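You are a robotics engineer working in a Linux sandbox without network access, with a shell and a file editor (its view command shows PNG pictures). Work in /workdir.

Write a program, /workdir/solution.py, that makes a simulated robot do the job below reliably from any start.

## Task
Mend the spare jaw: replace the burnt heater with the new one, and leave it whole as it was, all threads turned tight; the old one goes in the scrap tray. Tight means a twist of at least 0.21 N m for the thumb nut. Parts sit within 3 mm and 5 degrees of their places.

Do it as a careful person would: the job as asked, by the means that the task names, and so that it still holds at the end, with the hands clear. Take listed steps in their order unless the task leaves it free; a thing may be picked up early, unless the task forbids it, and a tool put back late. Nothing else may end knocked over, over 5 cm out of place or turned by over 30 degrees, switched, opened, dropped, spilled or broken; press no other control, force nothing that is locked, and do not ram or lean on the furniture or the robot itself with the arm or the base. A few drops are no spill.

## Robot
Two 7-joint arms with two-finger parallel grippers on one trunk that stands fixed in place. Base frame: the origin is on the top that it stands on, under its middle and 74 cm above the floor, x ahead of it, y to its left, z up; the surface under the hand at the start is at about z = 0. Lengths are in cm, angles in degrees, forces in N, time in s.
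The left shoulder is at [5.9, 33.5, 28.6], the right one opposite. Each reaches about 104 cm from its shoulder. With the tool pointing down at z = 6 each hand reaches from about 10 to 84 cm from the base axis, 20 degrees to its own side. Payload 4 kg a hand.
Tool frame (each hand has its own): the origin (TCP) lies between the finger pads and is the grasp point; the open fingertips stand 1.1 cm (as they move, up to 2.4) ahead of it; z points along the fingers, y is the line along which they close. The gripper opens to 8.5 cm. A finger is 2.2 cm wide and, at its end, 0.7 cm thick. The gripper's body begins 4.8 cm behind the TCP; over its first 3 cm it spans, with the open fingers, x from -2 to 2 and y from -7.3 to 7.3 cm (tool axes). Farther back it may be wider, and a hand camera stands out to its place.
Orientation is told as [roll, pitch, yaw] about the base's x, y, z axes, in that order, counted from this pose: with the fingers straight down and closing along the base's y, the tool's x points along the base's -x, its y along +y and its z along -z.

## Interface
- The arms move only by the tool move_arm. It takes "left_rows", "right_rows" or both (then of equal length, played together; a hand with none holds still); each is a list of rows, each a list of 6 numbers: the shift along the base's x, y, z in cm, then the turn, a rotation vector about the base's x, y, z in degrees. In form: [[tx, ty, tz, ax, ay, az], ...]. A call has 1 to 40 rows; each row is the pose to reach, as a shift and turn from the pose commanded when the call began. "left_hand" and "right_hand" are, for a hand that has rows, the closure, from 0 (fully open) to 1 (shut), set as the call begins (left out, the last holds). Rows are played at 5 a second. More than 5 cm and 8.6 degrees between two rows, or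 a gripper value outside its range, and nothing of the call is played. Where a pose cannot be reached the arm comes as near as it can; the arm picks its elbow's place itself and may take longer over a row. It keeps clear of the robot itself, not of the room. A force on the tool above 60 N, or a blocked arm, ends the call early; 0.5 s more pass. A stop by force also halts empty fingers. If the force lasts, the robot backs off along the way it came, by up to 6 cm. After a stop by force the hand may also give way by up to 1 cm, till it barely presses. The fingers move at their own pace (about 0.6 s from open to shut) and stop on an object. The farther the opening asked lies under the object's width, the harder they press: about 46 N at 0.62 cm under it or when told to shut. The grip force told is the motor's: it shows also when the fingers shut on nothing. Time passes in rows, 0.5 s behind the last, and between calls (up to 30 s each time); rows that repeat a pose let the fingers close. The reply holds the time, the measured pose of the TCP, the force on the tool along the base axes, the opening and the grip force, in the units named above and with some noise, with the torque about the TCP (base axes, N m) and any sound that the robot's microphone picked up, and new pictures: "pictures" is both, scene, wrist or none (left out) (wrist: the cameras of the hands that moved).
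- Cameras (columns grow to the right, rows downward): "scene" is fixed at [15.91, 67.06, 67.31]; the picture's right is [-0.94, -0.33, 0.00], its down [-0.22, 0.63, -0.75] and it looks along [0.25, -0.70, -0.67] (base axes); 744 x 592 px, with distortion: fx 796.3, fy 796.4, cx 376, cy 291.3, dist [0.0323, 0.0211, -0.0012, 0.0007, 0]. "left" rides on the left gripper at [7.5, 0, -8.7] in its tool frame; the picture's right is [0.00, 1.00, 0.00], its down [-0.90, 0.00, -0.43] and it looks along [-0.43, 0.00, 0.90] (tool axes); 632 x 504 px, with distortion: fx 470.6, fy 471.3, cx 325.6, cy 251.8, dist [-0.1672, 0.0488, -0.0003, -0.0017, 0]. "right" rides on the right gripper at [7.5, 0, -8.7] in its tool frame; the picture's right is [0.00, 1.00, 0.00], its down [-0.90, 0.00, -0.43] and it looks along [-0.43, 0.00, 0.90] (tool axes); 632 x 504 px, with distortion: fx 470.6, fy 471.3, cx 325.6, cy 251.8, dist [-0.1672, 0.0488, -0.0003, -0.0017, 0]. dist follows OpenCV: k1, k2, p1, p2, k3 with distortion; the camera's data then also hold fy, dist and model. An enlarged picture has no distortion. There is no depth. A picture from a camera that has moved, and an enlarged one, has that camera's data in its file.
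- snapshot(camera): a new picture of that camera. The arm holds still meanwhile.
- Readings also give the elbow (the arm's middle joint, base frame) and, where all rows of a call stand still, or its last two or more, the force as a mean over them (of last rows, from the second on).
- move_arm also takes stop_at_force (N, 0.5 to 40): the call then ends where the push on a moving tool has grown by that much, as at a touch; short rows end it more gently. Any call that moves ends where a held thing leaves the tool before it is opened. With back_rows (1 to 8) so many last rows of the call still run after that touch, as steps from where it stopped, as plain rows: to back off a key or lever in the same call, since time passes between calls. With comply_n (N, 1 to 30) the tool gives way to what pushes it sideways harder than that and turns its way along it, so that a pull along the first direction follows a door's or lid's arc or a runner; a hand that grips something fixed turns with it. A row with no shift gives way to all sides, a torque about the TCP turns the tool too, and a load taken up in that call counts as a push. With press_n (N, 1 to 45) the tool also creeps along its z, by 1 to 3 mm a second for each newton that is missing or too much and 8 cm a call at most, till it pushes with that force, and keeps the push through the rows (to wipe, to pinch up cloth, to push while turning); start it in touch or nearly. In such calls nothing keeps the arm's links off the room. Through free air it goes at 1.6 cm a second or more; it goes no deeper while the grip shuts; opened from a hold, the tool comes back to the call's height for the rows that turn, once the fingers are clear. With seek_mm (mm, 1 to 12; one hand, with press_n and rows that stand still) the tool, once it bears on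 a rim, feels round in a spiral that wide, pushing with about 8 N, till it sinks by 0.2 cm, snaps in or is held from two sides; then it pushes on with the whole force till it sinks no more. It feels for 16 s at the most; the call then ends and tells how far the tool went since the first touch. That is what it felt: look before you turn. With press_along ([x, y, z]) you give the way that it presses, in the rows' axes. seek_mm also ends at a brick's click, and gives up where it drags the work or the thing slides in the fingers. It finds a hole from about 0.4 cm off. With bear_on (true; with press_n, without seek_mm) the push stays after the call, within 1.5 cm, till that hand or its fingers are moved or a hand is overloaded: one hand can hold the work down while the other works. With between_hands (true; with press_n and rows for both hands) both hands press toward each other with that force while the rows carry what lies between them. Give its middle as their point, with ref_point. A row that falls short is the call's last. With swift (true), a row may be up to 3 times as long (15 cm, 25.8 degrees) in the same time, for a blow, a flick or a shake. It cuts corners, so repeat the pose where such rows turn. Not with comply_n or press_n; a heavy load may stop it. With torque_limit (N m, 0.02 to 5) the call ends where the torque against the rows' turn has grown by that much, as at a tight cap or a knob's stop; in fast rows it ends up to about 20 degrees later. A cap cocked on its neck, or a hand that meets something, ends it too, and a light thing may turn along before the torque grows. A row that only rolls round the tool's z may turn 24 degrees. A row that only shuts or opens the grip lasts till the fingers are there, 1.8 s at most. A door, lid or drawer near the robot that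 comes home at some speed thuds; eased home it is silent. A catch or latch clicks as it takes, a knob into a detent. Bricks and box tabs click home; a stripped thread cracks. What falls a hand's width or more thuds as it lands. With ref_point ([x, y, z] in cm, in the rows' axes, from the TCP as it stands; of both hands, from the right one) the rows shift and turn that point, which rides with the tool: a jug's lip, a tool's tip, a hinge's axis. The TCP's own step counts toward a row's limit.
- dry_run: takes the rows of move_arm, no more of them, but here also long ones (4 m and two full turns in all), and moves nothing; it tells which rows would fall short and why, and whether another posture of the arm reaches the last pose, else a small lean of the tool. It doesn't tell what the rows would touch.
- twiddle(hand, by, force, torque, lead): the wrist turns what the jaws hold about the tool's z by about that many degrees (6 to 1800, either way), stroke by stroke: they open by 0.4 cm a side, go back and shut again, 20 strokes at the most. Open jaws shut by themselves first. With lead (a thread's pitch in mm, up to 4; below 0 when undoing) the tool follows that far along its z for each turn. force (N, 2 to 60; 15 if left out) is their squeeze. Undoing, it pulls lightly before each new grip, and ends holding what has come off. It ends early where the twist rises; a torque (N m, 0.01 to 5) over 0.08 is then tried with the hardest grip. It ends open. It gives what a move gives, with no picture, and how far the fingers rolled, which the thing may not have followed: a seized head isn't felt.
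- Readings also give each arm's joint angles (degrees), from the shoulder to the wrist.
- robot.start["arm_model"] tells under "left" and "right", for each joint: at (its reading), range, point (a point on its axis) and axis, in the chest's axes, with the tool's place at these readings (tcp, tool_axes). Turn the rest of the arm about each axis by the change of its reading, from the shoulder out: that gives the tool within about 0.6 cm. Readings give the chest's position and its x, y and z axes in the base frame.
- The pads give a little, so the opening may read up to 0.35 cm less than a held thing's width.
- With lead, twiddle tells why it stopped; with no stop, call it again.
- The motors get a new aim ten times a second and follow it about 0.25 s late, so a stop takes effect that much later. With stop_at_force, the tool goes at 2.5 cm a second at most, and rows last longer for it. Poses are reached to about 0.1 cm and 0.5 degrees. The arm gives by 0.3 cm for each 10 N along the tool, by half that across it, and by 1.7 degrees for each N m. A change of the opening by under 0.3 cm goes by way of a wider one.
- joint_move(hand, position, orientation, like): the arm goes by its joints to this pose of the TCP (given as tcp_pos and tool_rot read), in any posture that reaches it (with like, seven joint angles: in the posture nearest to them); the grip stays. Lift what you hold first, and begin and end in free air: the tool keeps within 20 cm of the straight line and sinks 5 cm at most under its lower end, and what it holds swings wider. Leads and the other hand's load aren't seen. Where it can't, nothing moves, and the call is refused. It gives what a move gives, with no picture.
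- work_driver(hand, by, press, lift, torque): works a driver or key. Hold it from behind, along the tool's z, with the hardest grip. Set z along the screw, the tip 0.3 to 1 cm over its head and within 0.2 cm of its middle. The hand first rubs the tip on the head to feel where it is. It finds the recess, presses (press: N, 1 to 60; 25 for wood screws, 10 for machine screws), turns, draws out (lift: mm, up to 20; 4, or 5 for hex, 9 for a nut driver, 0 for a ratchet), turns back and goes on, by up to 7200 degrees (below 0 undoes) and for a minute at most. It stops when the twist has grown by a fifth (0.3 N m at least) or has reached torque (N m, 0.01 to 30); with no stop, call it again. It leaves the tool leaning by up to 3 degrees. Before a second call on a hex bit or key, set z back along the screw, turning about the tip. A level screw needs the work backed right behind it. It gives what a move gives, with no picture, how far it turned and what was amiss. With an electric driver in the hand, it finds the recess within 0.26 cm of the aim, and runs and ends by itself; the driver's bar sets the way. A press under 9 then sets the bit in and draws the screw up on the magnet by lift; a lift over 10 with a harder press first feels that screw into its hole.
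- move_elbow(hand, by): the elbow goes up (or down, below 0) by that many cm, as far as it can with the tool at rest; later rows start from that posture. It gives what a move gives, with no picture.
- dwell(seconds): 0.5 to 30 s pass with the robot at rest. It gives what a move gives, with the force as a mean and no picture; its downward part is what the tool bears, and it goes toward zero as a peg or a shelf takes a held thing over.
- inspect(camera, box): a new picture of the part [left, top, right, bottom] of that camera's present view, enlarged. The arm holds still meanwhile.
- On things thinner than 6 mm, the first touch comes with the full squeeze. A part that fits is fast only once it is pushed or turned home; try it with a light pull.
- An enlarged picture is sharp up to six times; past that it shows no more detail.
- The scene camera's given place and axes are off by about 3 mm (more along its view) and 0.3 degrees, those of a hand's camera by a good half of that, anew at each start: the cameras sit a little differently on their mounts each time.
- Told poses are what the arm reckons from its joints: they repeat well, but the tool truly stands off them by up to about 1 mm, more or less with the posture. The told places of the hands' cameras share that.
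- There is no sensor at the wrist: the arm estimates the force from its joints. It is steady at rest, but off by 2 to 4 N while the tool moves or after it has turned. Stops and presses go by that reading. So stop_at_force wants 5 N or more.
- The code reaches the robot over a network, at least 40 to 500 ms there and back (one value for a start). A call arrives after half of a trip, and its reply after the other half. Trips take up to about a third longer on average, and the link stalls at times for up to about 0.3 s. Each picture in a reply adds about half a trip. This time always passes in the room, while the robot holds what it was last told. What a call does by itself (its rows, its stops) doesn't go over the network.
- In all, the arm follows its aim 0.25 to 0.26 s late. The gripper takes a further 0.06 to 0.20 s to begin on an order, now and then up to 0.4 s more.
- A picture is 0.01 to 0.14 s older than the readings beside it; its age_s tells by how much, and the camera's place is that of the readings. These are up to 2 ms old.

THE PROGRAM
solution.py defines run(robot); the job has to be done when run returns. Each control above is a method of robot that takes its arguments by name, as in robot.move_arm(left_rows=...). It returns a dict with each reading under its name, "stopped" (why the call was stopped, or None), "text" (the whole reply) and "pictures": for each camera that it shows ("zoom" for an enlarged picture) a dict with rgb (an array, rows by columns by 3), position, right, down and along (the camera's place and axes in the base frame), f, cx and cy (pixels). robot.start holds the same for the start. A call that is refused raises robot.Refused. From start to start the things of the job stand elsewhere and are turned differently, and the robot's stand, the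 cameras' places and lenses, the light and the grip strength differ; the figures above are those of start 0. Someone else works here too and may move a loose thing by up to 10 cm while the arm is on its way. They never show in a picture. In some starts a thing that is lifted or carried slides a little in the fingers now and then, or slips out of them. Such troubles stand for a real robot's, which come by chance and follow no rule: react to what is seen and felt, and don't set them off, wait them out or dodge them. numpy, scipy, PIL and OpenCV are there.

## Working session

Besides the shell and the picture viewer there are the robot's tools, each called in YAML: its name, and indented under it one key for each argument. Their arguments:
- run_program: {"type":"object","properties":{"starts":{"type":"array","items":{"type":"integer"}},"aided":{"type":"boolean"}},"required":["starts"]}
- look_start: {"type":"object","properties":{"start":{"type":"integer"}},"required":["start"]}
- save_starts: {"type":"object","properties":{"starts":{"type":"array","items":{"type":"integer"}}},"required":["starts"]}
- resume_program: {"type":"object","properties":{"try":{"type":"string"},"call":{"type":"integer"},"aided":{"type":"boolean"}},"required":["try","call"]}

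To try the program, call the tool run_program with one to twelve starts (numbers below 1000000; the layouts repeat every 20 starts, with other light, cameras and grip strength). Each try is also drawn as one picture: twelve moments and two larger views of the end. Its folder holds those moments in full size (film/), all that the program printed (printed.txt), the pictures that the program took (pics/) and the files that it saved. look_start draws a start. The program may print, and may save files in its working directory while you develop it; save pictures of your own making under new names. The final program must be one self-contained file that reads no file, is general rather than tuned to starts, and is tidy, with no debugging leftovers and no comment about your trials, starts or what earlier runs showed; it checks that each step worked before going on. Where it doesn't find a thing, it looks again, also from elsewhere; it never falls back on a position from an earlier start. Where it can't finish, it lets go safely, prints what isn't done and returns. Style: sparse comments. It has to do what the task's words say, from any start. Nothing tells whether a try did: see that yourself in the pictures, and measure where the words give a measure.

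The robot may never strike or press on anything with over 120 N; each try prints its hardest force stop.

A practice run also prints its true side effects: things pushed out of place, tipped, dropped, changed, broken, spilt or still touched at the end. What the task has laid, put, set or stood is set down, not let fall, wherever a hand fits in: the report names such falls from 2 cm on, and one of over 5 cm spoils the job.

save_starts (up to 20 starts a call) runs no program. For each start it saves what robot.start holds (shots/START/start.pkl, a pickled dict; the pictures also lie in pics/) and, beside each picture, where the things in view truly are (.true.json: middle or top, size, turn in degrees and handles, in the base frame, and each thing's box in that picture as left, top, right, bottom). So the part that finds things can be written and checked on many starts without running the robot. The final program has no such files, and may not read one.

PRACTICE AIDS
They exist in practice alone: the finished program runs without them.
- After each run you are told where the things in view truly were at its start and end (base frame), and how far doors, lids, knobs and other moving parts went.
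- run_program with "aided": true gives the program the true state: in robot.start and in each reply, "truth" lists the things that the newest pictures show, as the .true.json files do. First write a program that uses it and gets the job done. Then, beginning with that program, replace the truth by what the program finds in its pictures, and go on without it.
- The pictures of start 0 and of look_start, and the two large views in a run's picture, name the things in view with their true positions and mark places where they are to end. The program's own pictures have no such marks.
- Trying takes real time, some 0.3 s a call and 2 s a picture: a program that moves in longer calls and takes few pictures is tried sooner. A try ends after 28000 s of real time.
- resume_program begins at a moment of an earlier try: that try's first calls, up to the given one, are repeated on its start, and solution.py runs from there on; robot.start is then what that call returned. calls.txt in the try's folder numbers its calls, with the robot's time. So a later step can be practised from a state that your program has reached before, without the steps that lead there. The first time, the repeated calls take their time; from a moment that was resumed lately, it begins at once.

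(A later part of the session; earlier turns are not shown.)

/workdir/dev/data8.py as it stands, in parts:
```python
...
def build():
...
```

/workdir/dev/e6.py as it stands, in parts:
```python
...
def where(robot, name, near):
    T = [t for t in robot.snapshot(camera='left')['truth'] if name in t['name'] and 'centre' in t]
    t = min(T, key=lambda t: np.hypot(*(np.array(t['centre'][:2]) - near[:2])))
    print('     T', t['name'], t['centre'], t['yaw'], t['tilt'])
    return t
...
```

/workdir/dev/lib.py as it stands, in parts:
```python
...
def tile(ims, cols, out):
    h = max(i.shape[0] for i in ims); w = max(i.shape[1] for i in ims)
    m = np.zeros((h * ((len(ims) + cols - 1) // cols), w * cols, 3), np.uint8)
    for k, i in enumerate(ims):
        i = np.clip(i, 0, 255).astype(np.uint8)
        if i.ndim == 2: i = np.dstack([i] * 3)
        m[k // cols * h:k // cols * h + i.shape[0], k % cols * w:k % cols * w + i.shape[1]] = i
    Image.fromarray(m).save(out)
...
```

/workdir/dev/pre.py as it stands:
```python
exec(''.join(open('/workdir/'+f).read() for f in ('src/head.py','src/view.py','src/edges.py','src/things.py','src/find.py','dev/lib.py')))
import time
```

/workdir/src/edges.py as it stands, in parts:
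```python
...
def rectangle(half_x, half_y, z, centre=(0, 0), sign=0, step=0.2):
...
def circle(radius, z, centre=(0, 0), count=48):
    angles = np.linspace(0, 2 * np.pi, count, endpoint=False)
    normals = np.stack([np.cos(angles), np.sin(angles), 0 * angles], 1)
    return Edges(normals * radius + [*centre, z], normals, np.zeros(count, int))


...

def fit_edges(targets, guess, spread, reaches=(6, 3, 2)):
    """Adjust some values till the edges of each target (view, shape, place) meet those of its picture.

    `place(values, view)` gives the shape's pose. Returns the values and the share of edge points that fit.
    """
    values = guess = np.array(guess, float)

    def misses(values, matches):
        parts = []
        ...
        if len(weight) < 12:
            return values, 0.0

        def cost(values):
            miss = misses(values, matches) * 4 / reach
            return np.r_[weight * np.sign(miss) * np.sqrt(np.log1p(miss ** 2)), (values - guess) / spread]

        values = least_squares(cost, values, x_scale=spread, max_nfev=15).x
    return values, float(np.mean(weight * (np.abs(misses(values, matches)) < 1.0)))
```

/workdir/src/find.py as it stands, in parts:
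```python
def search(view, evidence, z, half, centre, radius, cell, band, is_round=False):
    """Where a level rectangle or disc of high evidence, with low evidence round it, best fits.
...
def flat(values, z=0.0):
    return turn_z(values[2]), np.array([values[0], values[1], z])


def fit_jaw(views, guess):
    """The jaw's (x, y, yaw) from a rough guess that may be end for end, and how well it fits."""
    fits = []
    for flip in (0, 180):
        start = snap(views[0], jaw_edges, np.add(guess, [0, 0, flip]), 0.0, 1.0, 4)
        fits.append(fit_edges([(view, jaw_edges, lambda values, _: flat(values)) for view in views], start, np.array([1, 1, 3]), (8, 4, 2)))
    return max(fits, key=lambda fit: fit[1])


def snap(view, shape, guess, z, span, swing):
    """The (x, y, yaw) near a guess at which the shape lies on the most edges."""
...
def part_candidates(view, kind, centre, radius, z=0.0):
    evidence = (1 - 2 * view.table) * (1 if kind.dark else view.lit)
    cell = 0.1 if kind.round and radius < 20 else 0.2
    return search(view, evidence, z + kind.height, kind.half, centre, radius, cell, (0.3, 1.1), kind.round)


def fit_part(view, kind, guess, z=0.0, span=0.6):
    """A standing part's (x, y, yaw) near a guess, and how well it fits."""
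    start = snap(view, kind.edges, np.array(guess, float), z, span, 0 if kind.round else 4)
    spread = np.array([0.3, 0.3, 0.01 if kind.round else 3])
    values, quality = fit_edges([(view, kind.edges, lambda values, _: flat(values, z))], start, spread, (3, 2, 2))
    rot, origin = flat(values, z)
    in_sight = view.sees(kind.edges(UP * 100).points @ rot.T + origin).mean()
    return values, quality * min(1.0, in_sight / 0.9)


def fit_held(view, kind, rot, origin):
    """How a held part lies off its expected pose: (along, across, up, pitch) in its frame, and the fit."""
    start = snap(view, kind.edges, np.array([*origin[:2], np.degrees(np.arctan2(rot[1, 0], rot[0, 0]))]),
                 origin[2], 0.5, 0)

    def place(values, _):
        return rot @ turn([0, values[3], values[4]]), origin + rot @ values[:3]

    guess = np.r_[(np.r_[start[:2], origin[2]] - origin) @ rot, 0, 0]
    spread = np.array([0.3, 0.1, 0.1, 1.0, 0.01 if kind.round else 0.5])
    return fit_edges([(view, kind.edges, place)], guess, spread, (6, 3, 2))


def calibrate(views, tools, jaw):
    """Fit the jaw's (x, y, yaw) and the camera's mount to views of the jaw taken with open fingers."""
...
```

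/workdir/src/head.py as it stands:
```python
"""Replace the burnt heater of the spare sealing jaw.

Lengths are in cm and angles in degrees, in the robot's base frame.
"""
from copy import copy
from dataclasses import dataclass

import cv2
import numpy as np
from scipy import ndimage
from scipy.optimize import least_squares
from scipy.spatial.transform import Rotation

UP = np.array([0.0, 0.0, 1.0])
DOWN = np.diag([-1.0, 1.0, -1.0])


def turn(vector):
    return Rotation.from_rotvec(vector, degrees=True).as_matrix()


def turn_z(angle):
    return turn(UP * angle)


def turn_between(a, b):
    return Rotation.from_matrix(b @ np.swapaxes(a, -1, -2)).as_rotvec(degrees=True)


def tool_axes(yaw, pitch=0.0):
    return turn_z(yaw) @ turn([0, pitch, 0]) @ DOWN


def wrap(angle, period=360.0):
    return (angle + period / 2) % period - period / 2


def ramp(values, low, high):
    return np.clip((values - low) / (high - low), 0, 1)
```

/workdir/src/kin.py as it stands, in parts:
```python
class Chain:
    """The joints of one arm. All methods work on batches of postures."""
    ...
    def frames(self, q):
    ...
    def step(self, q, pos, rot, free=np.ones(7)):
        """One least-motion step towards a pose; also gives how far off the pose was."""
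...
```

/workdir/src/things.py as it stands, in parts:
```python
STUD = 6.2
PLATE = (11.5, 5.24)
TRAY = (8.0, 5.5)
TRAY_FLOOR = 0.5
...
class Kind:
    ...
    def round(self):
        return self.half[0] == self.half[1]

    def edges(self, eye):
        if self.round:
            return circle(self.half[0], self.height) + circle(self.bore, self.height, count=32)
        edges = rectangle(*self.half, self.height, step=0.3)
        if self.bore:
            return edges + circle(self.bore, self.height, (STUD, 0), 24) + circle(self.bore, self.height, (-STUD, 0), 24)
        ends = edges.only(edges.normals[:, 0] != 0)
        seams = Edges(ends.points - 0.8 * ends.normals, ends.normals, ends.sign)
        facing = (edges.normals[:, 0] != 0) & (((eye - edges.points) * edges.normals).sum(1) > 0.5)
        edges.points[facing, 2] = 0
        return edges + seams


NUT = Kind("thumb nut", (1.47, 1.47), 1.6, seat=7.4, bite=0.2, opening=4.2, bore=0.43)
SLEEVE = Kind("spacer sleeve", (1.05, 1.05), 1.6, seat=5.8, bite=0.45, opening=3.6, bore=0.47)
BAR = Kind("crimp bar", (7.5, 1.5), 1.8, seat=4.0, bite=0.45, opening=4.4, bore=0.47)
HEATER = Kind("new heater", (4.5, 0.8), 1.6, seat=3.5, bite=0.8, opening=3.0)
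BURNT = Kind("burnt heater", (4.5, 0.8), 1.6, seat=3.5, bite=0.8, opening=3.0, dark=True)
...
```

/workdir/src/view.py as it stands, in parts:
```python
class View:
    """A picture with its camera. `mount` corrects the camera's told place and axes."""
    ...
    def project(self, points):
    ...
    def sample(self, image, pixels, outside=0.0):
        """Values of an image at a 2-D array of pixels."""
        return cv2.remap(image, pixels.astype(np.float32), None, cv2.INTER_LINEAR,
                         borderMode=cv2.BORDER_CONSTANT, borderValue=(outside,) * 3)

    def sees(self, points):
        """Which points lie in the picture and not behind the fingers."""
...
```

```bash
cd /workdir && python - <<'E'
import re
s=open('src/head.py').read()
s=s.replace('''def tool_axes(yaw, pitch=0.0):
    return turn_z(yaw) @ turn([0, pitch, 0]) @ DOWN
''','''def tool_axes(yaw, pitch):
    angles = np.stack(np.broadcast_arrays(pitch, yaw), -1)
    return Rotation.from_euler("yz", angles, degrees=True).as_matrix() @ DOWN
''')
s=s.replace('''def turn(vector):''','''class Mishap(Exception):
    """A step did not go as it should."""


def turn(vector):''')
s=s.replace('''Lengths are in cm and angles in degrees, in the robot's base frame.
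''','''Lengths are in cm and angles in degrees, in the robot's base frame. A thing's pose is
(x, y, yaw); a hand's pose is (x, y, z, yaw, pitch), with the fingers down at pitch 0.
''')
s=s.replace('from dataclasses import dataclass\n','from dataclasses import dataclass\nfrom itertools import product\n')
s=s.rstrip()+'''


def at_height(poses, z):
    poses = np.array(poses, float)
    poses[..., 2] = z
    return poses


'''
open('src/head.py','w').write(s)
s=open('src/kin.py').read().rstrip()+'\n\n\n'
open('src/kin.py','w').write(s)
s=open('src/things.py').read()
s=s.replace('bite=0.8','bite=0.75').replace('TRAY = (8.0, 5.5)','TRAY_HALF = (8.0, 5.5)').replace('PLATE = (','PLATE_HALF = (').replace('*PLATE,','*PLATE_HALF,')
s=s.replace('''        edges = rectangle(*self.half, self.height, step=0.3)
        if self.bore:
            return edges + circle(self.bore, self.height, (STUD, 0), 24) + circle(self.bore, self.height, (-STUD, 0), 24)
''','''        if self.bore:
            holes = circle(self.bore, self.height, (STUD, 0), 24) + circle(self.bore, self.height, (-STUD, 0), 24)
            return rectangle(*self.half, self.height, step=0.3) + holes
        edges = rectangle(self.half[0], self.half[1] - 0.04, self.height, step=0.3)
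''')
open('src/things.py','w').write(s)
s=open('src/edges.py').read()
s=s.replace('def fit_edges(targets, guess, spread, reaches=(6, 3, 2)):','def fit_edges(targets, guess, spread, reaches, tolerance=1.0):').replace('matches)) < 1.0)','matches)) < tolerance)')
open('src/edges.py','w').write(s)
E
cat > src/room.py <<'E'
@dataclass
class Box:
    """An upright box that stands on the bench."""
    pose: np.ndarray
    half: tuple
    top: float

    def distance(self, points):
        rot, origin = flat(self.pose)
        return np.linalg.norm(np.maximum(np.abs((points - origin) @ rot) - [*self.half, self.top], 0), axis=-1)


class Room:
    """What stands round the arms: boxes for known things, and a height map for the rest.

    The map starts high and is carved down wherever a picture shows bare bench.
    """
    CORNER = np.array([-25.0, -70.0, 0.0])
    UNSEEN = 30

    def __init__(self):
        self.cells = np.moveaxis(np.mgrid[:130, :141, :1], 0, -1)[:, :, 0] + self.CORNER
        self.height = np.full(self.cells.shape[:2], self.UNSEEN)
        self.things = {"mast": [Box(np.array([-1.8, 0, 0]), (9.5, 2.9), 11.5), Box(np.zeros(3), (4.6, 4.6), 7.0)]}
        self.back, self.wall = np.zeros(3), np.inf
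        self.field = None

    def boxes(self, without=None):
        return [box for owner, boxes in self.things.items() if owner is not without for box in boxes]

    def note(self, owner, boxes):
        self.things[owner] = boxes
        self.field = None

    def carve(self, view):
        bare = cv2.erode(view.table, np.ones((3, 3), np.uint8))
        for level in range(0, self.UNSEEN, 2):
            points = self.cells + UP * level
            free = (view.sample(bare, view.project(points)) > 0.8) & view.sees(points)
            self.height[free] = np.minimum(self.height[free], level)
        self.field = None

    def put_wall(self, back):
        """Take a wall to stand where the bench ends in this direction."""
        self.back, self.wall = back, np.percentile(self.cells[self.height == 0] @ back, 99.5) - 3

    def gap_to_things(self, points, without=None):
        return np.min([box.distance(points) for box in self.boxes(without)], 0)

    def gaps(self, points, fingers, tcp):
        """How far each point is from everything. Fingers may go into what the TCP is right above."""
        if self.field is None:
            height = np.where((self.gap_to_things(self.cells) < 2.0) | (self.height <= 2), -1, self.height)
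            self.field = ndimage.distance_transform_edt(np.arange(self.UNSEEN + 15) > height[..., None])
        gaps = ndimage.map_coordinates(self.field, np.moveaxis(points - self.CORNER, -1, 0), order=1, mode="nearest")
        gaps = np.minimum(gaps, self.wall - points @ self.back)
        for box in self.boxes():
            inside = box.distance(at_height(tcp, 0))[:, None] < 1.0
            gaps = np.where(fingers & inside, gaps, np.minimum(gaps, box.distance(points)))
        return np.where(fingers, gaps, np.minimum(gaps, points[..., 2]))

    def spots(self, kind, near, yaws):
        """Poses on bare bench for a part of this kind, with the free width round each."""
        free = np.minimum(ndimage.distance_transform_edt(self.height == 0), self.gap_to_things(self.cells))
        cells = self.cells[::2, ::2].reshape(-1, 3)
        cells = cells[np.linalg.norm(cells[:, :2] - near, axis=1) < 32]
        poses = np.vstack([at_height(cells, yaw) for yaw in yaws])
        along = np.stack([np.cos(np.radians(poses[:, 2])), np.sin(np.radians(poses[:, 2]))])
        spine = poses[:, :2].T[..., None] + along[..., None] * np.linspace(-1, 1, 7) * (kind.half[0] - kind.half[1])
        width = ndimage.map_coordinates(free, spine - self.CORNER[:2, None, None], order=1).min(1) - kind.half[1]
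        return poses[width > 3.0], width[width > 3.0]


E
cat > src/plan.py <<'E'
TIP = 2.35
CARRY = 12.6
HIGH = 38.0
WIDE = 8.5
CAMERA = np.array([7.5, 0.0, -8.8])
PARKED = np.array([0.0, -20.0, 0.0, 75.0, 0.0, 60.0, 90.0])
POLE = np.c_[np.linspace([-0.5, 0, 13], [-22, 0, 92], 20), np.full(20, 3.0)]


def hand_spheres(opening):
    """The hand as spheres (x, y, z, radius) in the tool's frame; the first six are the fingers."""
    half = opening / 2
    fingers = [(x, side * (half + 0.2), 1.6, 0.7) for x in (-0.5, 0.5) for side in (-1, 1)]
    fingers += [(0, side * (half + 1.2), -1.5, 1.5) for side in (-1, 1)]
    return np.array(fingers + [(0, y, -6.8, 2.4) for y in (-5, 0, 5)] + [(0, 0, -11.5, 4.5), (7.5, 0, -10.8, 3.0)])


def link_centres(points):
    return np.concatenate([points[:, 2:7], (points[:, [2, 3, 5]] + points[:, [3, 4, 6]]) / 2], 1)


@dataclass
class Plan:
    """A route of hand poses. With a posture, the arm swings into it first."""
    cost: float
    arm: "Arm"
    posture: np.ndarray
    lead: np.ndarray
    route: np.ndarray
    index: int


class Planner:
    """Picks, out of many routes, those that one arm can follow with room to spare."""

    def __init__(self, chain, other, sign, room):
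        self.chain, self.sign, self.room = chain, sign, room
        self.shoulder = chain.points[0, :2]
        parked = other.frames(PARKED[None])[0]
        bases = [(*arm.points[0, :2], z, 6.0) for arm in (chain, other) for z in (4, 12, 20, 28)]
        self.body = np.vstack([POLE, bases, np.c_[link_centres(parked)[0], np.full(8, 6.0)], [*parked[0, 7], 10.0]])

    def azimuth(self, poses):
        away = poses[..., :2] - self.shoulder
        return np.degrees(np.arctan2(away[..., 1], away[..., 0]))

    def off_middle(self, poses):
        """How far the hand is turned from the middle of its wrist's range."""
        return poses[..., 3] - self.azimuth(poses) - 180

    def ready(self, poses):
        """High poses in front of the robot, from which these poses can be approached."""
        reach = np.clip(np.linalg.norm(poses[:, :2] - self.shoulder, axis=1), 32, 46)
        azimuth = np.radians(np.clip(self.azimuth(poses), -55, 55))
        place = self.shoulder + reach[:, None] * np.c_[np.cos(azimuth), np.sin(azimuth)]
        return np.c_[place, np.full(len(poses), HIGH), poses[:, 3], np.zeros(len(poses))]

    def postures(self, poses, swivel):
        q = np.tile([0.0, 30, 0, 90, 0, 60, 0], (len(poses), 1))
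        q[:, 0], q[:, 6] = -self.sign * self.azimuth(poses), -self.sign * self.off_middle(poses)
        rot = tool_axes(poses[:, 3], poses[:, 4])
        for share in np.minimum(np.arange(12) / 6, 1):
            q[:, 2] = swivel * share
            q, _ = self.chain.step(q, poses[:, :3], rot, np.array([1.0, 1, 0, 1, 1, 1, 1]))
        return q

    def clearance(self, q, poses, hand, load):
        points, _, rot = self.chain.frames(q)
        heading = np.c_[np.cos(np.radians(poses[:, 3])), np.sin(np.radians(poses[:, 3])), np.zeros(len(q))]
        tips = points[:, 7] + TIP * rot[:, :, 2]
        ends = at_height(tips, np.maximum(tips[:, 2] + 0.8, 11.5))[:, None] + heading[:, None] * [[load], [-load]]
        centres = np.concatenate([points[:, 7:] + hand[:, :3] @ np.swapaxes(rot, 1, 2), ends, link_centres(points)], 1)
        radii = np.r_[hand[:, 3], 1.2, 1.2, np.full(8, 5.0)]
        fingers = np.arange(len(radii)) < 6
        to_body = cdist(centres.reshape(-1, 3), self.body[:, :3]) - self.body[:, 3]
        gaps = np.minimum(self.room.gaps(centres, fingers, points[:, 7]), to_body.min(1).reshape(len(q), -1)) - radii
        return (gaps + fingers * 1.0).min(1)

    def risks(self, q, routes, hand, load):
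        """Follow each route from its posture; rate how near it comes to things and to the joints' ends."""
        low, high = self.chain.limits.T
        gap, margin = np.full(len(q), np.inf), np.full(len(q), np.inf)
        alive, q = np.arange(len(q)), q.copy()
        for leg in range(routes.shape[1] - 1):
            change = routes[:, leg + 1] - routes[:, leg]
            count = int(np.ceil((np.abs(change[alive]) / [5, 5, 6, 20, 10]).max(initial=0)))
            for share in np.linspace(0, 1, count + 1)[1:]:
                if not len(alive):
                    break
                poses = routes[alive, leg] + change[alive] * share
                rot, now = tool_axes(poses[:, 3], poses[:, 4]), q[alive]
                for _ in range(3):
                    now, error = self.chain.step(now, poses[:, :3], rot)
                q[alive] = now
                slack = np.minimum(now - low, high - now) - [0, 0, 0, 0, 0, 0, 8]
                margin[alive] = np.minimum(margin[alive], np.where(error < 0.3, slack.min(1), -1))
                gap[alive] = np.minimum(gap[alive], self.clearance(now, poses, hand, load))
                alive = alive[(margin[alive] > 3) & (gap[alive] > 0.5)]
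        risk = 4 * np.maximum(4 - gap, 0) + 0.5 * np.maximum(20 - margin, 0) + np.abs(q[:, 2]) / 15
        return np.where(np.isin(np.arange(len(q)), alive), risk, np.inf)

    def choose(self, arm, routes, costs, opening, load, swing):
        """The best plans for these routes, from where the arm is or, with `swing`, from a fresh posture."""
        routes = np.array(routes, float)
        routes[..., 3] += wrap(self.off_middle(routes)) - self.off_middle(routes)
        ready, now = self.ready(routes[:, 0]), np.tile(arm.pose, (len(routes), 1))
        entries = [(swivel, ready, ready, 6 + abs(swivel) / 10) for swivel in (0, -40, 40) if swing]
        if not arm.parked:
            entries.append((np.nan, now, at_height(now, max(arm.pose[2], CARRY)), 0))
        swivels = np.repeat([entry[0] for entry in entries], len(routes))
        paths = np.vstack([np.concatenate([np.stack(entry[1:3], 1), routes], 1) for entry in entries])
        effort = np.abs(np.diff(paths, axis=1)) @ [0.03, 0.03, 0.03, 0.012, 0]
        effort = effort.sum(1) + (np.abs(self.off_middle(paths[:, 2:])).max(1) / 105) ** 4
        effort += np.concatenate([costs + entry[3] for entry in entries])

        order, plans, size = np.argsort(effort), [], 32
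        while len(order) and not (plans and plans[0].cost < effort[order[0]] + 3 + size / 32):
            batch, order, size = order[:size], order[size:], 2 * size
            fresh = ~np.isnan(swivels[batch])
            q = np.tile(arm.joints, (len(batch), 1))
            if fresh.any():
                q[fresh] = self.postures(paths[batch[fresh], 0], swivels[batch[fresh]])
            risks = self.risks(q, paths[batch], hand_spheres(opening), load)
            plans += [Plan(effort[i] + risk, arm, posture if anew else None, paths[i, 1], paths[i, 2:], i % len(routes))
                      for i, risk, posture, anew in zip(batch, risks, q, fresh) if np.isfinite(risk)]
            plans.sort(key=lambda plan: plan.cost)
        return plans


E
cat > src/arm.py <<'E'
class Arm:
    """One arm, with its camera and the pose that it was last told to take."""

    def __init__(self, robot, side, room):
        self.robot, self.side, self.reply = robot, side, robot.start
        self.sign = 1 if side == "left" else -1
        chains = [Chain(robot.start["arm_model"][name], robot.start) for name in ("left", "right")[::self.sign]]
        self.planner = Planner(*chains, self.sign, room)
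        self.mount = np.zeros(6)
        self.parked = False
        self.sync()

    def reading(self, name):
        return np.array(self.reply[f"{self.side}_{name}"], float)

    @property
    def tcp(self):
        return self.reading("tcp_pos")

    @property
    def rot(self):
        return Rotation.from_euler("xyz", self.reading("tool_rot"), degrees=True).as_matrix() @ DOWN

    @property
    def joints(self):
        return self.reading("joint angles")

    @property
    def width(self):
        return float(self.reading("grip_width"))

    @property
    def lag(self):
        """How far the hand is held below the height that it was told."""
        return self.aim[2] - self.tcp[2]

    @property
    def pose(self):
        _, pitch, yaw = Rotation.from_matrix(self.aim_rot @ DOWN).as_euler("xyz", degrees=True)
        rough = self.planner.azimuth(self.aim) + 180 - self.sign * self.joints[6]
        return np.r_[self.aim, rough + wrap(yaw - rough), pitch]

    def sync(self):
        self.aim, self.aim_rot = self.tcp, self.rot

    def call(self, control, **arguments):
        try:
            self.reply = getattr(self.robot, control)(**arguments)
        except self.robot.Refused as refusal:
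            raise Mishap(f"{control} was refused: {refusal}") from refusal

    def rows(self, poses):
        return np.c_[poses[:, :3] - self.aim, turn_between(self.aim_rot, tool_axes(poses[:, 3], poses[:, 4]))]

    def play(self, poses, opening=None, **options):
        """Run through the poses, one to a row. Tells whether the last one was reached without a stop."""
        if opening is not None:
            options[f"{self.side}_hand"] = float(np.clip(1 - opening / 8.6, 0, 1))
        self.call("move_arm", **{f"{self.side}_rows": self.rows(poses).tolist()}, **options)
        if "left the tool" in self.reply["text"]:
            self.sync()
            raise Mishap("it left the fingers")
        if not self.reply["stopped"]:
            self.aim, self.aim_rot = poses[-1, :3].copy(), tool_axes(*poses[-1, 3:])
        elif "on the row's line" in self.reply["text"]:
            self.aim = at_height(self.aim, self.tcp[2])
        else:
            self.sync()
        return not self.reply["stopped"]

    def move(self, goal, step=4.0, **options):
        start = self.pose
        count = int(np.ceil(max(np.linalg.norm((goal - start)[:3]) / step, np.hypot(*(goal - start)[3:]) / 8, 1)))
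        poses = np.linspace(start, goal, count + 1)[1:]
        calls = int(np.ceil(max(count / 40, np.hypot(*(goal - start)[3:]) / 175)))
        return all(self.play(part, **options) for part in np.array_split(poses, calls))

    def go(self, goal, step=4.0, opening=None):
        """Move through free air, and make sure that the hand arrives."""
        if opening is None and np.abs(goal - self.pose).max() < 0.03:
            return
        for _ in range(3):
            if not self.move(goal, step, opening=opening):
                raise Mishap(f"the {self.side} arm was stopped on its way")
            miss, skew = self.tcp - self.aim, turn_between(self.aim_rot, self.rot)
            if np.linalg.norm(miss) < 0.2 and np.linalg.norm(skew) < 1.0:
                self.aim, self.aim_rot = self.aim + 0.3 * miss, turn(0.3 * skew) @ self.aim_rot
                return
            self.sync()
            if "out of reach" in self.reply["text"]:
                break
        raise Mishap(f"the {self.side} arm fell short of its goal")

    def grip(self, opening):
        self.play(self.pose[None], opening)

    def lower(self, z, step=0.14, force=7):
        """Go straight down by feel. Gives the height reached."""
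        for _ in range(3):
            before = self.tcp[2]
            if self.move(at_height(self.pose, z), step, stop_at_force=force):
                break
            if self.tcp[2] < z + 0.35 or self.tcp[2] > before - 0.1:
                break
        return self.tcp[2]

    def twist(self, goal, pull=0.0, wait=3, **options):
        """Roll the hand to a pose, after some still rows for the fingers. `pull` lifts it early on."""
        start = self.pose
        poses = np.linspace(start, goal, int(np.ceil(abs(goal[3] - start[3]) / 11.9)) + 2)[1:]
        poses[:, 2] += pull * np.minimum(np.arange(1, len(poses) + 1) / 3, 1)
        return self.play(np.vstack([np.tile(start, (wait, 1)), poses]), **options)

    def can_follow(self, route):
        legs = zip(np.vstack([self.pose, route]), route)
        poses = np.vstack([np.linspace(a, b, int(abs(b[3] - a[3]) / 60) + 2)[1:] for a, b in legs])
        rows = self.rows(poses)
        rows[:, 3:5] *= np.ptp(poses[:, 4]) > 1
        if np.ptp(poses[:, 4]) <= 1:
            rows[:, 5] = poses[:, 3] - self.pose[3]
        return "every row is in reach" in self.robot.dry_run(**{f"{self.side}_rows": rows.tolist()})["text"]

    def swing(self, posture):
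        """Draw the hand up and back, then go by the joints into another posture."""
        if self.tcp[2] < HIGH - 1:
            self.move(at_height(self.pose, max(self.pose[2], CARRY)))
            self.move(self.planner.ready(self.pose[None])[0])
            if self.tcp[2] < HIGH - 8:
                self.sync()
                raise Mishap(f"the {self.side} hand cannot be drawn up")
        points, _, rot = self.planner.chain.frames(posture[None])
        orientation = Rotation.from_matrix(rot[0] @ DOWN).as_euler("xyz", degrees=True)
        self.call("joint_move", hand=self.side, position=points[0, 7].tolist(), orientation=orientation.tolist(),
                  like=posture.tolist())
        self.sync()
        self.parked = posture is PARKED

    def park(self):
        if not self.parked:
            self.swing(PARKED)

    def look(self):
        picture = self.robot.snapshot(camera=self.side)["pictures"][self.side]
        return View(picture, self.mount, self.width)


E
sed -i 's/^from scipy.spatial.transform/from scipy.spatial.distance import cdist\nfrom scipy.spatial.transform/' src/head.py
```

```text
(no output)
```

```bash
cd /workdir && python - <<'E'
s=open('src/arm.py').read()
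s=s.replace('''        rows = self.rows(poses)
        rows[:, 3:5] *= np.ptp(poses[:, 4]) > 1
        if np.ptp(poses[:, 4]) <= 1:
            rows[:, 5] = poses[:, 3] - self.pose[3]
        return "every row is in reach" in self.robot.dry_run(**{f"{self.side}_rows": rows.tolist()})["text"]
''','''        reply = self.robot.dry_run(**{f"{self.side}_rows": self.rows(poses).tolist()})
        return "every row is in reach" in reply["text"]
''')
open('src/arm.py','w').write(s)
s=open('src/find.py').read()
s=s.replace('''    values, quality = fit_edges([(view, kind.edges, lambda values, _: flat(values, z))], start, spread, (3, 2, 2))''','''    values, quality = fit_edges([(view, kind.edges, lambda values, _: flat(values, z))], start, spread, (3, 2, 2), 1.5)''')
s=s.replace("guess, spread, (6, 3, 2))\n\n\ndef calibrate","guess, spread, (6, 3, 2), 1.5)\n\n\ndef calibrate")
s=s.replace('''def fit_jaw(views, guess):
    """The jaw's (x, y, yaw) from a rough guess that may be end for end, and how well it fits."""
    fits = []
    for flip in (0, 180):
        start = snap(views[0], jaw_edges, np.add(guess, [0, 0, flip]), 0.0, 1.0, 4)
        fits.append(fit_edges([(view, jaw_edges, lambda values, _: flat(values)) for view in views], start, np.array([1, 1, 3]), (8, 4, 2)))
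    return max(fits, key=lambda fit: fit[1])
''','''def find_jaw(views):
    fits = [(None, 0.6)]
    for view in views:
        for score, *guess in search(view, view.red - view.table, 0.8, PLATE_HALF, (40, 0), 55, 0.4, (0.4, 2.0))[:1]:
            for flip in (0, 180) if score > 0.45 else ():
                start = snap(view, jaw_edges, np.add(guess, [0, 0, flip]), 0.0, 1.0, 4)
                target = (view, jaw_edges, lambda values, _: flat(values))
                fits.append(fit_edges([target], start, np.array([1, 1, 3]), (8, 4, 2)))
    return max(fits, key=lambda fit: fit[1])[0]


def find_tray(views, centre=(40, 0), radius=55):
    found = [(0.6,)]
    for view in views:
        found += search(view, view.yellow - view.table, 2.0, TRAY_HALF, centre, radius, 0.4, (1.0, 2.5))
    return np.array(max(found)[1:]) if len(max(found)) > 1 else None
''')
s=s.rstrip()+'\n\n\n'
open('src/find.py','w').write(s)
E
cat > src/job.py <<'E'
SEAT, BENCH, TRAY, HAND, LOST = "on the jaw", "on the bench", "in the scrap tray", "in the hand", "lost"
STROKE = 176.0
LEAD = 0.125 * STROKE / 360
STUD_TOP = 8.3
NUDGES = [(0, 0), (0.12, 0), (-0.12, 0), (0, 0.12), (0, -0.12), (0.24, 0), (-0.24, 0), (0, 0.22), (0, -0.22)]


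@dataclass(eq=False)
class Part:
    kind: Kind
    home: np.ndarray
    pose: np.ndarray
    place: str
    z: float


def holds_for(kind, pitches):
    """How a part sits in a hand that took it at each pitch: its origin in the tool's frame, and that pitch."""
    pitches = np.asarray(pitches, float)
    depth = kind.bite + 1.1 * np.abs(np.sin(np.radians(pitches)))
    return np.c_[UP * TIP - depth[:, None] * tool_axes(0, pitches)[:, 2], pitches]


def hand_poses(poses, z, holds):
    """Where the hand must be for a held part to stand level in these poses."""
    offset = (tool_axes(poses[..., 2], holds[..., 3]) @ holds[..., :3, None])[..., 0]
    pitch = np.broadcast_to(holds[..., 3], poses.shape[:-1])
    return np.concatenate([at_height(poses, z) - offset, np.stack([poses[..., 2], pitch], -1)], -1)


def turned(poses, angle):
    return poses + [0, 0, 0, angle, 0]


class Job:
    def __init__(self, robot):
        self.robot = robot
        self.room = Room()
        self.arms = [Arm(robot, side, self.room) for side in ("right", "left")]
        self.arm = self.main = self.arms[0]
        self.jaw = self.tray = self.held = self.hold = None

    # Getting about

    def plan(self, routes, costs, arms, opening=WIDE, load=0.0):
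        plans = []
        for arm in arms:
            extra = 0 if arm is self.arm else 6
            plans += arm.planner.choose(arm, routes, costs + extra, opening, load, swing=self.held is None)
        return sorted(plans, key=lambda plan: plan.cost)

    def approach(self, plans, opening=None):
        """Bring a hand to the start of the best route that the arm confirms it can follow."""
        tried = []
        for plan in plans:
            if len(tried) == 5:
                break
            if any(plan.arm is arm and np.abs(plan.route - route).max() < 8 for arm, route in tried):
                continue
            if plan.posture is None and (plan.arm.parked or tried and self.held is None):
                continue
            tried.append((plan.arm, plan.route))
            if plan.arm is not self.arm:
                self.arm.park()
                self.arm = plan.arm
            if plan.posture is not None:
                self.arm.swing(plan.posture)
            lead = at_height(self.arm.pose, max(self.arm.pose[2], CARRY))
            if self.arm.can_follow(np.vstack([lead, plan.route])):
                self.arm.go(lead)
                self.arm.go(plan.route[0], opening=opening)
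                return plan
        return None

    def look_from(self, poses, costs, arms):
        if not self.approach(self.plan(poses[:, None], costs, arms), WIDE):
            return None
        view = self.arm.look()
        self.room.carve(view)
        return view

    def look_at(self, point, distance, yaws, arms):
        yaws, pitches = np.array(list(product(yaws, (0, -15, 15, -30, 30))), float).T
        eye = CAMERA + distance * np.array([-0.36, 0, 0.93])
        poses = np.c_[[*point[:2], 0] - tool_axes(yaws, pitches) @ eye, yaws, pitches]
        return self.look_from(poses, np.abs(pitches) / 5, arms)

    def look_round(self, arm):
        """Pictures of the whole bench from high up."""
        for yaw in (0, 90, 180, 270)[::arm.sign]:
            poses = np.array([[x, -5 * arm.sign, HIGH, yaw, 0] for x in (33, 38)], float)
            view = self.look_from(poses, np.array([0.0, 3.0]), [arm])
            if view:
                yield view

    # Finding things

    def put(self, part, place, pose=None, z=0.0):
        part.place, part.z = place, z
        part.pose = part.pose if pose is None else np.array(pose, float)
        self.room.note(part, [Box(part.pose, part.kind.half, part.kind.height)] if place == BENCH else [])

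    def set_jaw(self, pose):
        self.jaw = pose
        terminal = pose + turn_z(pose[2]) @ [0, 3.6, 0]
        self.room.note("jaw", [Box(pose, (11.5, 5.5), 0.8), Box(pose, (8.3, 2.5), 9.0), Box(terminal, (2.7, 1.1), 3.0)])

    def set_tray(self, pose):
        self.tray = pose
        self.room.note("tray", [Box(pose, TRAY_HALF, 3.0)])

    def sight(self, part, view, centre, radius):
        """Look for a part on the bench in one picture, and note where it is."""
        kind, found = part.kind, []
        for score, *guess in part_candidates(view, kind, centre, radius):
            if score < 0.6 or self.room.gap_to_things(at_height(guess, 0), without=part) < 0.3:
                continue
            pose, quality = fit_part(view, kind, guess)
            if quality > 0.55 and score + quality > 1.45:
                found.append((score + quality - 0.01 * np.linalg.norm(pose[:2] - centre), pose))
        if not found:
            return False
        pose = max(found, key=lambda entry: entry[0])[1]
        pose[2] = part.pose[2] + (0 if kind.round else wrap(pose[2] - part.pose[2], 180))
        self.put(part, BENCH, pose)
        return True

    def find(self, part):
        """Search for a part: first round where it last was, from several sides, then all over the bench."""
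        self.put(part, LOST)
        centre = part.pose[:2]
        for distance, turn_by in ((34, 0), (34, 180), (42, 90), (42, 270)):
            yaws = self.arm.pose[3] + turn_by + np.array([-40, 0, 40])
            view = self.look_at(centre, distance, yaws, self.arms)
            if view and self.sight(part, view, centre, 19):
                return
        for arm in self.arms:
            for view in self.look_round(arm):
                if self.sight(part, view, (35, 0), 50):
                    return
        raise Mishap("it is nowhere to be seen")

    def survey(self):
        for arm in self.arms:
            arm.move(at_height(arm.pose, 42))
        for arm in self.arms:
            arm.park()
        views = [View(self.robot.snapshot(camera="scene")["pictures"]["scene"])]
        self.room.carve(views[0])
        for arm in self.arms:
            views += self.look_round(arm)
            jaw, tray = find_jaw(views), find_tray(views)
            if jaw is not None and tray is not None:
                break
        else:
            raise Mishap("the jaw or the scrap tray cannot be found")
        self.set_jaw(jaw)
        self.set_tray(tray)
        self.room.put_wall(turn_z(jaw[2])[:, 1])
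        self.main = min(self.arms, key=lambda arm: abs(np.linalg.norm(arm.planner.shoulder - jaw[:2]) - 48))
        return views

    def measure_jaw(self):
        """Look at the jaw from four sides, to learn its pose and how the working hand's camera sits."""
        arm = self.main
        for shift in (0, 45):
            views, tools = [], []
            for side, distance in ((-130, 35), (-45, 41), (45, 31), (130, 41)):
                yaws = arm.planner.azimuth(self.jaw) + 180 + side + shift + np.array([-15, 0, 15])
                view = self.look_at(self.jaw, distance, yaws, [arm])
                if view:
                    views.append(view)
                    tools.append((arm.rot, arm.tcp))
            if len(views) > 2:
                jaw, mount, quality = calibrate(views, tools, self.jaw)
                if quality > 0.7:
                    arm.mount = mount
                    return self.set_jaw(jaw)
        raise Mishap("the jaw cannot be measured")

    def seated_part(self, kind, along=0.0):
        home = self.jaw + turn_z(self.jaw[2]) @ [along, 0, 0]
        return Part(kind, home, home.copy(), SEAT, kind.seat)

    # Choosing where and how

    def targets(self, part, goal):
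        """Poses in which a part may be set down, with their height and costs."""
        kind = part.kind
        turns = range(0, 360, 30) if kind.round else (0,) if kind is BAR else (0, 180)
        if goal == SEAT:
            return part.home + np.outer(turns, UP), kind.seat, np.zeros(len(turns))
        if goal == TRAY:
            local = np.array(list(product((0, -2.2, 2.2), (0, -1.2, 1.2), (0, -20, 20, 180, 160, 200))))
            costs = np.abs(np.c_[local[:, :2], wrap(local[:, 2], 180)]) @ [0.7, 1.5, 0.1]
            return self.tray + local @ turn_z(self.tray[2]).T, TRAY_FLOOR, costs
        yaws = self.jaw[2] + np.array((0,) if kind.round else (0, 45, 90, 135))
        poses, width = self.room.spots(kind, self.jaw[:2], yaws)
        reach = np.array([np.linalg.norm(poses[:, :2] - arm.planner.shoulder, axis=1) for arm in self.arms])
        awkward = np.maximum(np.abs(reach - 46) - 14, 0)
        costs = 0.25 * np.linalg.norm(poses[:, :2] - self.jaw[:2], axis=1) + 1.2 * np.maximum(6 - width, 0)
        costs += awkward[self.arms.index(self.main)] + 0.1 * awkward.sum(0)
        best = np.argsort(costs)[:60:2]
        turns = range(0, 360, 60) if kind.round else (0, 180)
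        return np.vstack([poses[best] + UP * angle for angle in turns]), 0.0, np.tile(costs[best], len(turns))

    @staticmethod
    def delivery(part, goal, poses, z, holds):
        down = hand_poses(poses, z, holds)
        stroke = STROKE if part.kind is NUT and goal == SEAT else 0
        return np.stack([at_height(down, CARRY), down, turned(down, -stroke)], 1)

    def pick_plans(self, part, goal):
        """Plans to take a part in such a way that it can then be brought to the goal."""
        kind = part.kind
        upright = goal == SEAT or part.place == SEAT and kind is not BURNT
        pitches = (0,) if upright else (0, 12, -12, 24, -24, 36)
        turns = range(0, 360, 30) if kind.round else (0, 180)
        poses, z, costs = self.targets(part, goal)
        angle, pitch, target = np.array(list(product(turns, pitches, range(len(poses))))).T
        holds = holds_for(kind, pitch)
        down = hand_poses(part.pose + np.outer(angle, UP), part.z, holds)
        freed = turned(down, STROKE if kind is NUT and part.place == SEAT else 0)
        taking = np.stack([at_height(down, CARRY), down, freed, at_height(freed, CARRY)], 1)
        ends = poses[target] + np.outer(angle, UP) * (kind is BAR)
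        routes = np.concatenate([taking, self.delivery(part, goal, ends, z, holds)], 1)
        arms = [self.main] if SEAT in (goal, part.place) else self.arms
        return self.plan(routes, costs[target] + np.abs(pitch) / 5, arms, kind.opening, kind.half[0] - kind.half[1])

    def delivery_plans(self, part, goal):
        if goal == SEAT and (self.arm is not self.main or abs(self.hold[3]) > 10):
            return []
        kind = part.kind
        poses, z, costs = self.targets(part, goal)
        routes = self.delivery(part, goal, poses, z, self.hold)
        return self.plan(routes, costs, [self.arm], kind.opening, kind.half[0] - kind.half[1])

    # Handling parts

    def bring(self, part, goal):
        """Take a part to the goal from wherever it is, by way of the bench if need be."""
        for _ in range(10):
            try:
                if self.held is None:
                    self.pick(part, goal)
                if self.held and self.deliver(part, goal):
                    return
            except Mishap as mishap:
                print(f"{part.kind.name}: {mishap}")
                self.back_off()
        raise Mishap(f"the {part.kind.name} could not be put {goal}")

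    def back_off(self):
        arm, part = self.arm, self.held
        if part and not self.holding(part):
            self.put(part, LOST)
            self.held = None
        elif not part and arm.width < WIDE - 3:
            arm.grip(arm.width + 1.2)
        arm.move(at_height(arm.pose, max(arm.pose[2], CARRY)), 1.0)

    def holding(self, part):
        return abs(self.arm.width - 2 * part.kind.half[1]) < 0.35

    def pick(self, part, goal):
        kind = part.kind
        if part.place == LOST:
            self.find(part)
        plan = self.approach(self.pick_plans(part, goal), kind.opening)
        if not plan and goal != BENCH:
            plan = self.approach(self.pick_plans(part, BENCH), kind.opening)
        if not plan:
            if part.place == BENCH:
                self.find(part)
            raise Mishap("no way to take it was found")
        arm, down = self.arm, plan.route[1]
        hold = holds_for(kind, down[4:])[0]
        if not kind.round and abs(wrap(down[3] - part.pose[2])) > 90:
            part.home = part.home + 180 * UP
        self.put(part, part.place, [*part.pose[:2], down[3]], part.z)
        if part.place == BENCH:
            if not self.line_up(part, hold):
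                return
            down = hand_poses(part.pose, 0.0, hold)
        if arm.lower(down[2], 0.4, 9) > down[2] + 0.3:
            raise Mishap("the fingers met something on the way down")
        arm.go(down)
        arm.grip(0)
        if not self.holding(part):
            raise Mishap("the fingers did not close on it")
        if kind is NUT and part.place == SEAT:
            self.unscrew(part)
        step = 0.5 if part.place == SEAT else 2.0
        self.held, self.hold = part, hold
        self.put(part, HAND)
        arm.go(at_height(arm.pose, CARRY), step)

    def line_up(self, part, hold):
        """Watch a part from ever closer till it lies still under the hand. False if it has moved far."""
        arm, planned = self.arm, part.pose
        for attempt in range(6):
            before = part.pose
            view = arm.look()
            if not self.sight(part, view, before[:2], 12):
                self.put(part, LOST)
                return False
            if np.abs((part.pose - planned) / [1.5, 1.5, 10]).max() > 1:
                self.room.carve(view)
                return False
            down = hand_poses(part.pose, 0.0, hold)
            arm.go(at_height(down, down[2] + 4.2))
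            if attempt and np.abs((part.pose - before) / [0.2, 0.2, 2]).max() < 1:
                return True
        return False

    def check_hold(self, part):
        """See how the part sits in the fingers. False if it cannot be made out there."""
        arm = self.arm
        if not self.holding(part):
            raise Mishap("it is no longer in the fingers")
        view = arm.look()
        rot, origin = arm.rot @ tool_axes(0, self.hold[3]).T, arm.tcp + arm.rot @ self.hold[:3]
        (along, _, up, pitch, _), quality = fit_held(view, part.kind, rot, origin)
        if quality < 0.45:
            return False
        if abs(up) < 0.15 and abs(pitch) < 2.5:
            ray = (view.position - origin) @ rot - UP * part.kind.height
            along, up, pitch = along - up * ray[0] / ray[2], 0.0, 0.0
        self.hold = self.hold + [*(rot @ [along, 0, up] @ arm.rot), -pitch]
        return True

    def deliver(self, part, goal):
        """Carry the held part to the goal, or else to the bench. Tells whether it is at the goal."""
        plan = self.approach(self.delivery_plans(part, goal))
        if plan and goal == SEAT:
            if self.fit(part, np.r_[part.home[:2], plan.route[1, 3]]):
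                return self.verify_seat(part)
            plan = None
        place = goal if plan else BENCH
        plan = plan or self.approach(self.delivery_plans(part, BENCH))
        if not plan:
            raise Mishap("no place to set it down was found")
        self.set_down(part, place, plan.route[1])
        return part.place == goal

    def let_go(self, part, place, pose, z):
        self.arm.grip(part.kind.opening)
        self.held = None
        self.put(part, place, pose, z)

    def set_down(self, part, place, down):
        arm, kind = self.arm, part.kind
        floor = TRAY_FLOOR if place == TRAY else 0.0
        pose = at_height(down[:3] + tool_axes(*down[3:]) @ self.hold[:3], down[3])
        seen = self.check_hold(part)
        down = hand_poses(pose, floor, self.hold)
        arm.go(at_height(down, down[2] + (1.2 if seen else 3.0) + 2.5 * (place == TRAY)))
        if arm.lower(down[2] - 0.35, 0.18) > down[2] + (0.8 if seen else 2.0):
            self.room.note(object(), [Box(pose, (1.0, 1.0), 2.0)])
            raise Mishap("something is in the way where it was to be set down")
        self.let_go(part, place, pose, floor)
        arm.go(at_height(arm.pose, CARRY))
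        if place == BENCH and not self.sight(part, arm.look(), pose[:2], 12):
            self.find(part)
        if place == TRAY:
            self.verify_tray(part)

    def verify_tray(self, part):
        view = self.look_at(part.pose, 33, range(0, 360, 45), [self.arm]) or self.arm.look()
        tray = find_tray([view], part.pose[:2], 15)
        if tray is not None:
            self.set_tray(tray)
        pose, quality = fit_part(view, part.kind, part.pose, TRAY_FLOOR, 1.0)
        inside = np.abs(at_height(pose - self.tray, 0) @ turn_z(self.tray[2]))[:2] < [3.8, 4.0]
        if quality < 0.4 or not inside.all():
            self.put(part, LOST)

    # Work on the jaw

    def fit(self, part, pose):
        """Lower the held part into its seat, feeling about a little if it does not go in."""
        arm, kind = self.arm, part.kind
        entry = kind.seat + 1.0 if kind is HEATER else STUD_TOP + 0.5
        for nudge in [(0, 0)] * (kind is NUT) + NUDGES:
            if not self.check_hold(part):
                return False
            aim = pose + turn_z(pose[2]) @ [*nudge, 0]
            above = hand_poses(aim, entry, self.hold)
            arm.go(at_height(above, arm.pose[2]))
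            arm.go(above)
            if kind is NUT:
                if self.start_thread(part, above):
                    return self.tighten(part, pose)
            else:
                seated = hand_poses(aim, kind.seat, self.hold)[2]
                if arm.lower(seated - 0.25) < seated + 0.2:
                    self.let_go(part, SEAT, pose, kind.seat)
                    return True
            arm.go(at_height(arm.pose, above[2]), 0.5)
        return False

    def verify_seat(self, part):
        arm = self.arm
        arm.go(at_height(arm.pose, arm.pose[2] + 1.5))
        (along, across, up, pitch, _), quality = fit_held(arm.look(), part.kind, *flat(part.pose, part.z))
        arm.go(at_height(arm.pose, CARRY))
        return quality > 0.3 and np.hypot(along, across) < 0.4 and up < 0.3 and abs(pitch) < 5

    def is_caught(self, lift):
        """Pull at the nut in the fingers; tells whether a thread holds it."""
        arm = self.arm
        start = arm.pose
        arm.move(at_height(start, start[2] + lift), 0.2)
        if arm.lag < 0.22:
            return False
        arm.move(start, 0.2)
        return True

    def unscrew(self, part):
        arm = self.arm
        start = arm.pose
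        for stroke in range(1, 21):
            risen = at_height(start, start[2] + LEAD * min(stroke, 13))
            arm.twist(turned(risen, STROKE), 0.4, opening=0)
            if not self.holding(part):
                raise Mishap("it is no longer in the fingers")
            if arm.lag < 0.25 and not self.is_caught(0.4):
                return
            arm.twist(risen, opening=3.8)
        raise Mishap("it does not come off its stud")

    def start_thread(self, part, above):
        arm = self.arm
        arm.lower(above[2] - 1.2, 0.1, 6)
        arm.twist(turned(arm.pose, -STROKE), -0.25, wait=0)
        return self.is_caught(0.6)

    def tighten(self, part, pose):
        """Run a started nut down its stud, stroke by stroke, and turn it tight."""
        arm = self.arm
        self.let_go(part, SEAT, pose, NUT.seat)
        start = hand_poses(pose, NUT.seat, holds_for(NUT, [0])[0])
        for stroke in range(20):
            level = at_height(start, start[2] + LEAD * max(11 - stroke, 0))
            arm.twist(level, opening=3.8)
            arm.grip(0)
            if not self.holding(part):
                raise Mishap("the fingers did not close on it")
            if not arm.twist(turned(level, -STROKE), -LEAD, wait=0, torque_limit=0.25):
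                arm.call("twiddle", hand=arm.side, by=90, force=30, lead=1.25, torque=0.35)
                arm.sync()
                if "torque asked" in arm.reply["text"]:
                    return True
        raise Mishap("it does not get tight")

    # The job

    def work(self, steps):
        """Do the job; each step is struck off the list once it is done."""
        views = self.survey()
        heater = Part(HEATER, self.jaw, self.jaw.copy(), LOST, 0.0)
        if not any(self.sight(heater, view, (35, 0), 50) for view in views[::-1]):
            self.find(heater)
        self.measure_jaw()
        heater.home = self.jaw
        nuts, sleeves = ([self.seated_part(kind, along) for along in (-STUD, STUD)] for kind in (NUT, SLEEVE))
        bar, burnt = self.seated_part(BAR), self.seated_part(BURNT)
        moves = [([*nuts, *sleeves, bar], BENCH), ([burnt], TRAY), ([heater], SEAT), ([bar, *sleeves], SEAT), (nuts, SEAT)]
        for parts, goal in moves:
            for part in parts:
                self.bring(part, goal)
            steps.pop(0)

    def finish(self):
        """Set down whatever is still in the hand, and take the hands away."""
        self.back_off()
        if self.held:
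            self.bring(self.held, BENCH)
        self.arm.park()


def run(robot):
    steps = ["take the jaw apart", "put the burnt heater in the scrap tray", "fit the new heater",
             "put the bar and the sleeves back", "tighten both thumb nuts"]
    job = Job(robot)
    for stage in (lambda: job.work(steps), job.finish):
        try:
            stage()
        except Mishap as mishap:
            print(f"Stopped: {mishap}.")
    print(f"Not done: {'; '.join(steps)}." if steps else "The jaw is mended.")
E
cat > dev/trace.py <<'E'


import sys, time as _time, traceback
_run = run
def _f(a): return np.round(np.asarray(a, float), 2).tolist()
class _Proxy:
    def __init__(s, r): s._r, s.start, s.Refused, s.n = r, r.start, r.Refused, 0
    def __getattr__(s, name):
        def call(**kw):
            s.n += 1
            r = getattr(s._r, name)(**kw)
            side = kw.get('hand') or kw.get('camera') or ('left' if 'left_rows' in kw else 'right')
            known = ('time:', 'left_', 'right_', 'chest ', 'left joints allow', 'right joints allow')
            extra = ' | '.join(l[:260] for l in r['text'].split('\n') if l and not l.startswith(known))
            if name == 'snapshot':
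                print('#%d snap' % s.n, side, [(t['name'][:6], t['centre'], t['yaw'], t['tilt']) for t in r.get('truth', []) if 'centre' in t and 'leaf' not in t['name']] or '')
            elif name == 'dry_run':
                if 'every row' not in extra: print('#%d DRY' % s.n, extra)
            else:
                g = lambda k: r[side + '_' + k]
                o = {k: v for k, v in kw.items() if not k.endswith('rows') and k not in ('position', 'orientation', 'like', 'hand')}
                print('#%d t%.0f' % (s.n, r['time']), name[:2], side[0], len(kw.get(side + '_rows', [])), {k[-6:]: round(v, 2) for k, v in o.items()} or '', g('tcp_pos'), g('tool_rot'), 'F', g('wrist_force'), 'Mz', g('moment')[2], 'w', g('grip_width'), 'j', [round(x) for x in g('joint angles')], ('!! ' + extra) if extra else '')
            return r
        return call
def _show(v):
    if isinstance(v, Part): return '%s<%s %s>' % (v.kind.name, v.place, _f(v.pose))
    if isinstance(v, Kind): return v.name
    if isinstance(v, Plan): return 'Plan(%s %.1f %s %s)' % (v.arm.side, v.cost, None if v.posture is None else np.round(v.posture).tolist(), np.round(v.route[[0, -1]]).tolist())
    if isinstance(v, (str, bool, np.bool_, type(None))): return str(v)
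    if isinstance(v, (float, int, np.floating)): return '%.2f' % v
    if isinstance(v, np.ndarray): return str(_f(v)) if v.size < 10 and v.ndim == 1 else '.'
    if isinstance(v, (tuple, list)): return '(' + ' '.join(_show(x) for x in v[:4]) + ')' if not (v and isinstance(v[0], (Plan, View))) else '%d' % len(v)
    return '.'
def _wrap(f, name, before):
    def g(*a, **k):
        if before: print('>>', name, *[_show(x) for x in a if _show(x) != '.'])
        t = _time.process_time(); r = f(*a, **k); t = _time.process_time() - t
        if not before: print('  =', name, *[_show(x) for x in a if _show(x) != '.'], '->', _show(r), '(%.1fs)' % t if t > 0.5 else '')
        return r
    return g
for _n in ('bring', 'find', 'unscrew', 'tighten', 'set_down', 'fit', 'back_off', 'pick'): setattr(Job, _n, _wrap(getattr(Job, _n), _n, True))
for _n in ('approach', 'plan', 'sight', 'verify_seat', 'is_caught'): setattr(Job, _n, _wrap(getattr(Job, _n), _n, False))
for _n in ('fit_held', 'fit_part', 'calibrate', 'find_jaw', 'find_tray', 'part_candidates'): globals()[_n] = _wrap(globals()[_n], _n, False)
def run(robot):
    out = sys.stdout; sys.stdout = open('log.txt', 'w', buffering=1)
    try: _run(_Proxy(robot))
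    except Exception: traceback.print_exc(file=sys.stdout)
    print('CPU %.0f' % _time.process_time())
    sys.stdout = out
    L = open('log.txt').read().split('\n')
    print(L[-3][:200], '|', L[-2], '|', sum(l.startswith('>> back_off') for l in L) - 1, 'mishaps')
E
cat > build.sh <<'E'
#!/bin/sh
# build.sh [extra files]: concatenate src into solution.py
cd /workdir && cat src/head.py src/kin.py src/view.py src/edges.py src/things.py src/find.py src/room.py src/plan.py src/arm.py src/job.py "$@" > solution.py && python -c "import ast;ast.parse(open('solution.py').read())" && wc -l solution.py
E
chmod +x build.sh; ./build.sh; sed -i "s#'src/head.py','src/view.py','src/edges.py','src/things.py','src/find.py','dev/lib.py'#'src/head.py','src/kin.py','src/view.py','src/edges.py','src/things.py','src/find.py','src/room.py','src/plan.py','src/arm.py','src/job.py','dev/lib.py'#" dev/pre.py; python -m pyflakes solution.py 2>&1 | head
```

```text
1270 solution.py
python3.13: No module named pyflakes
```

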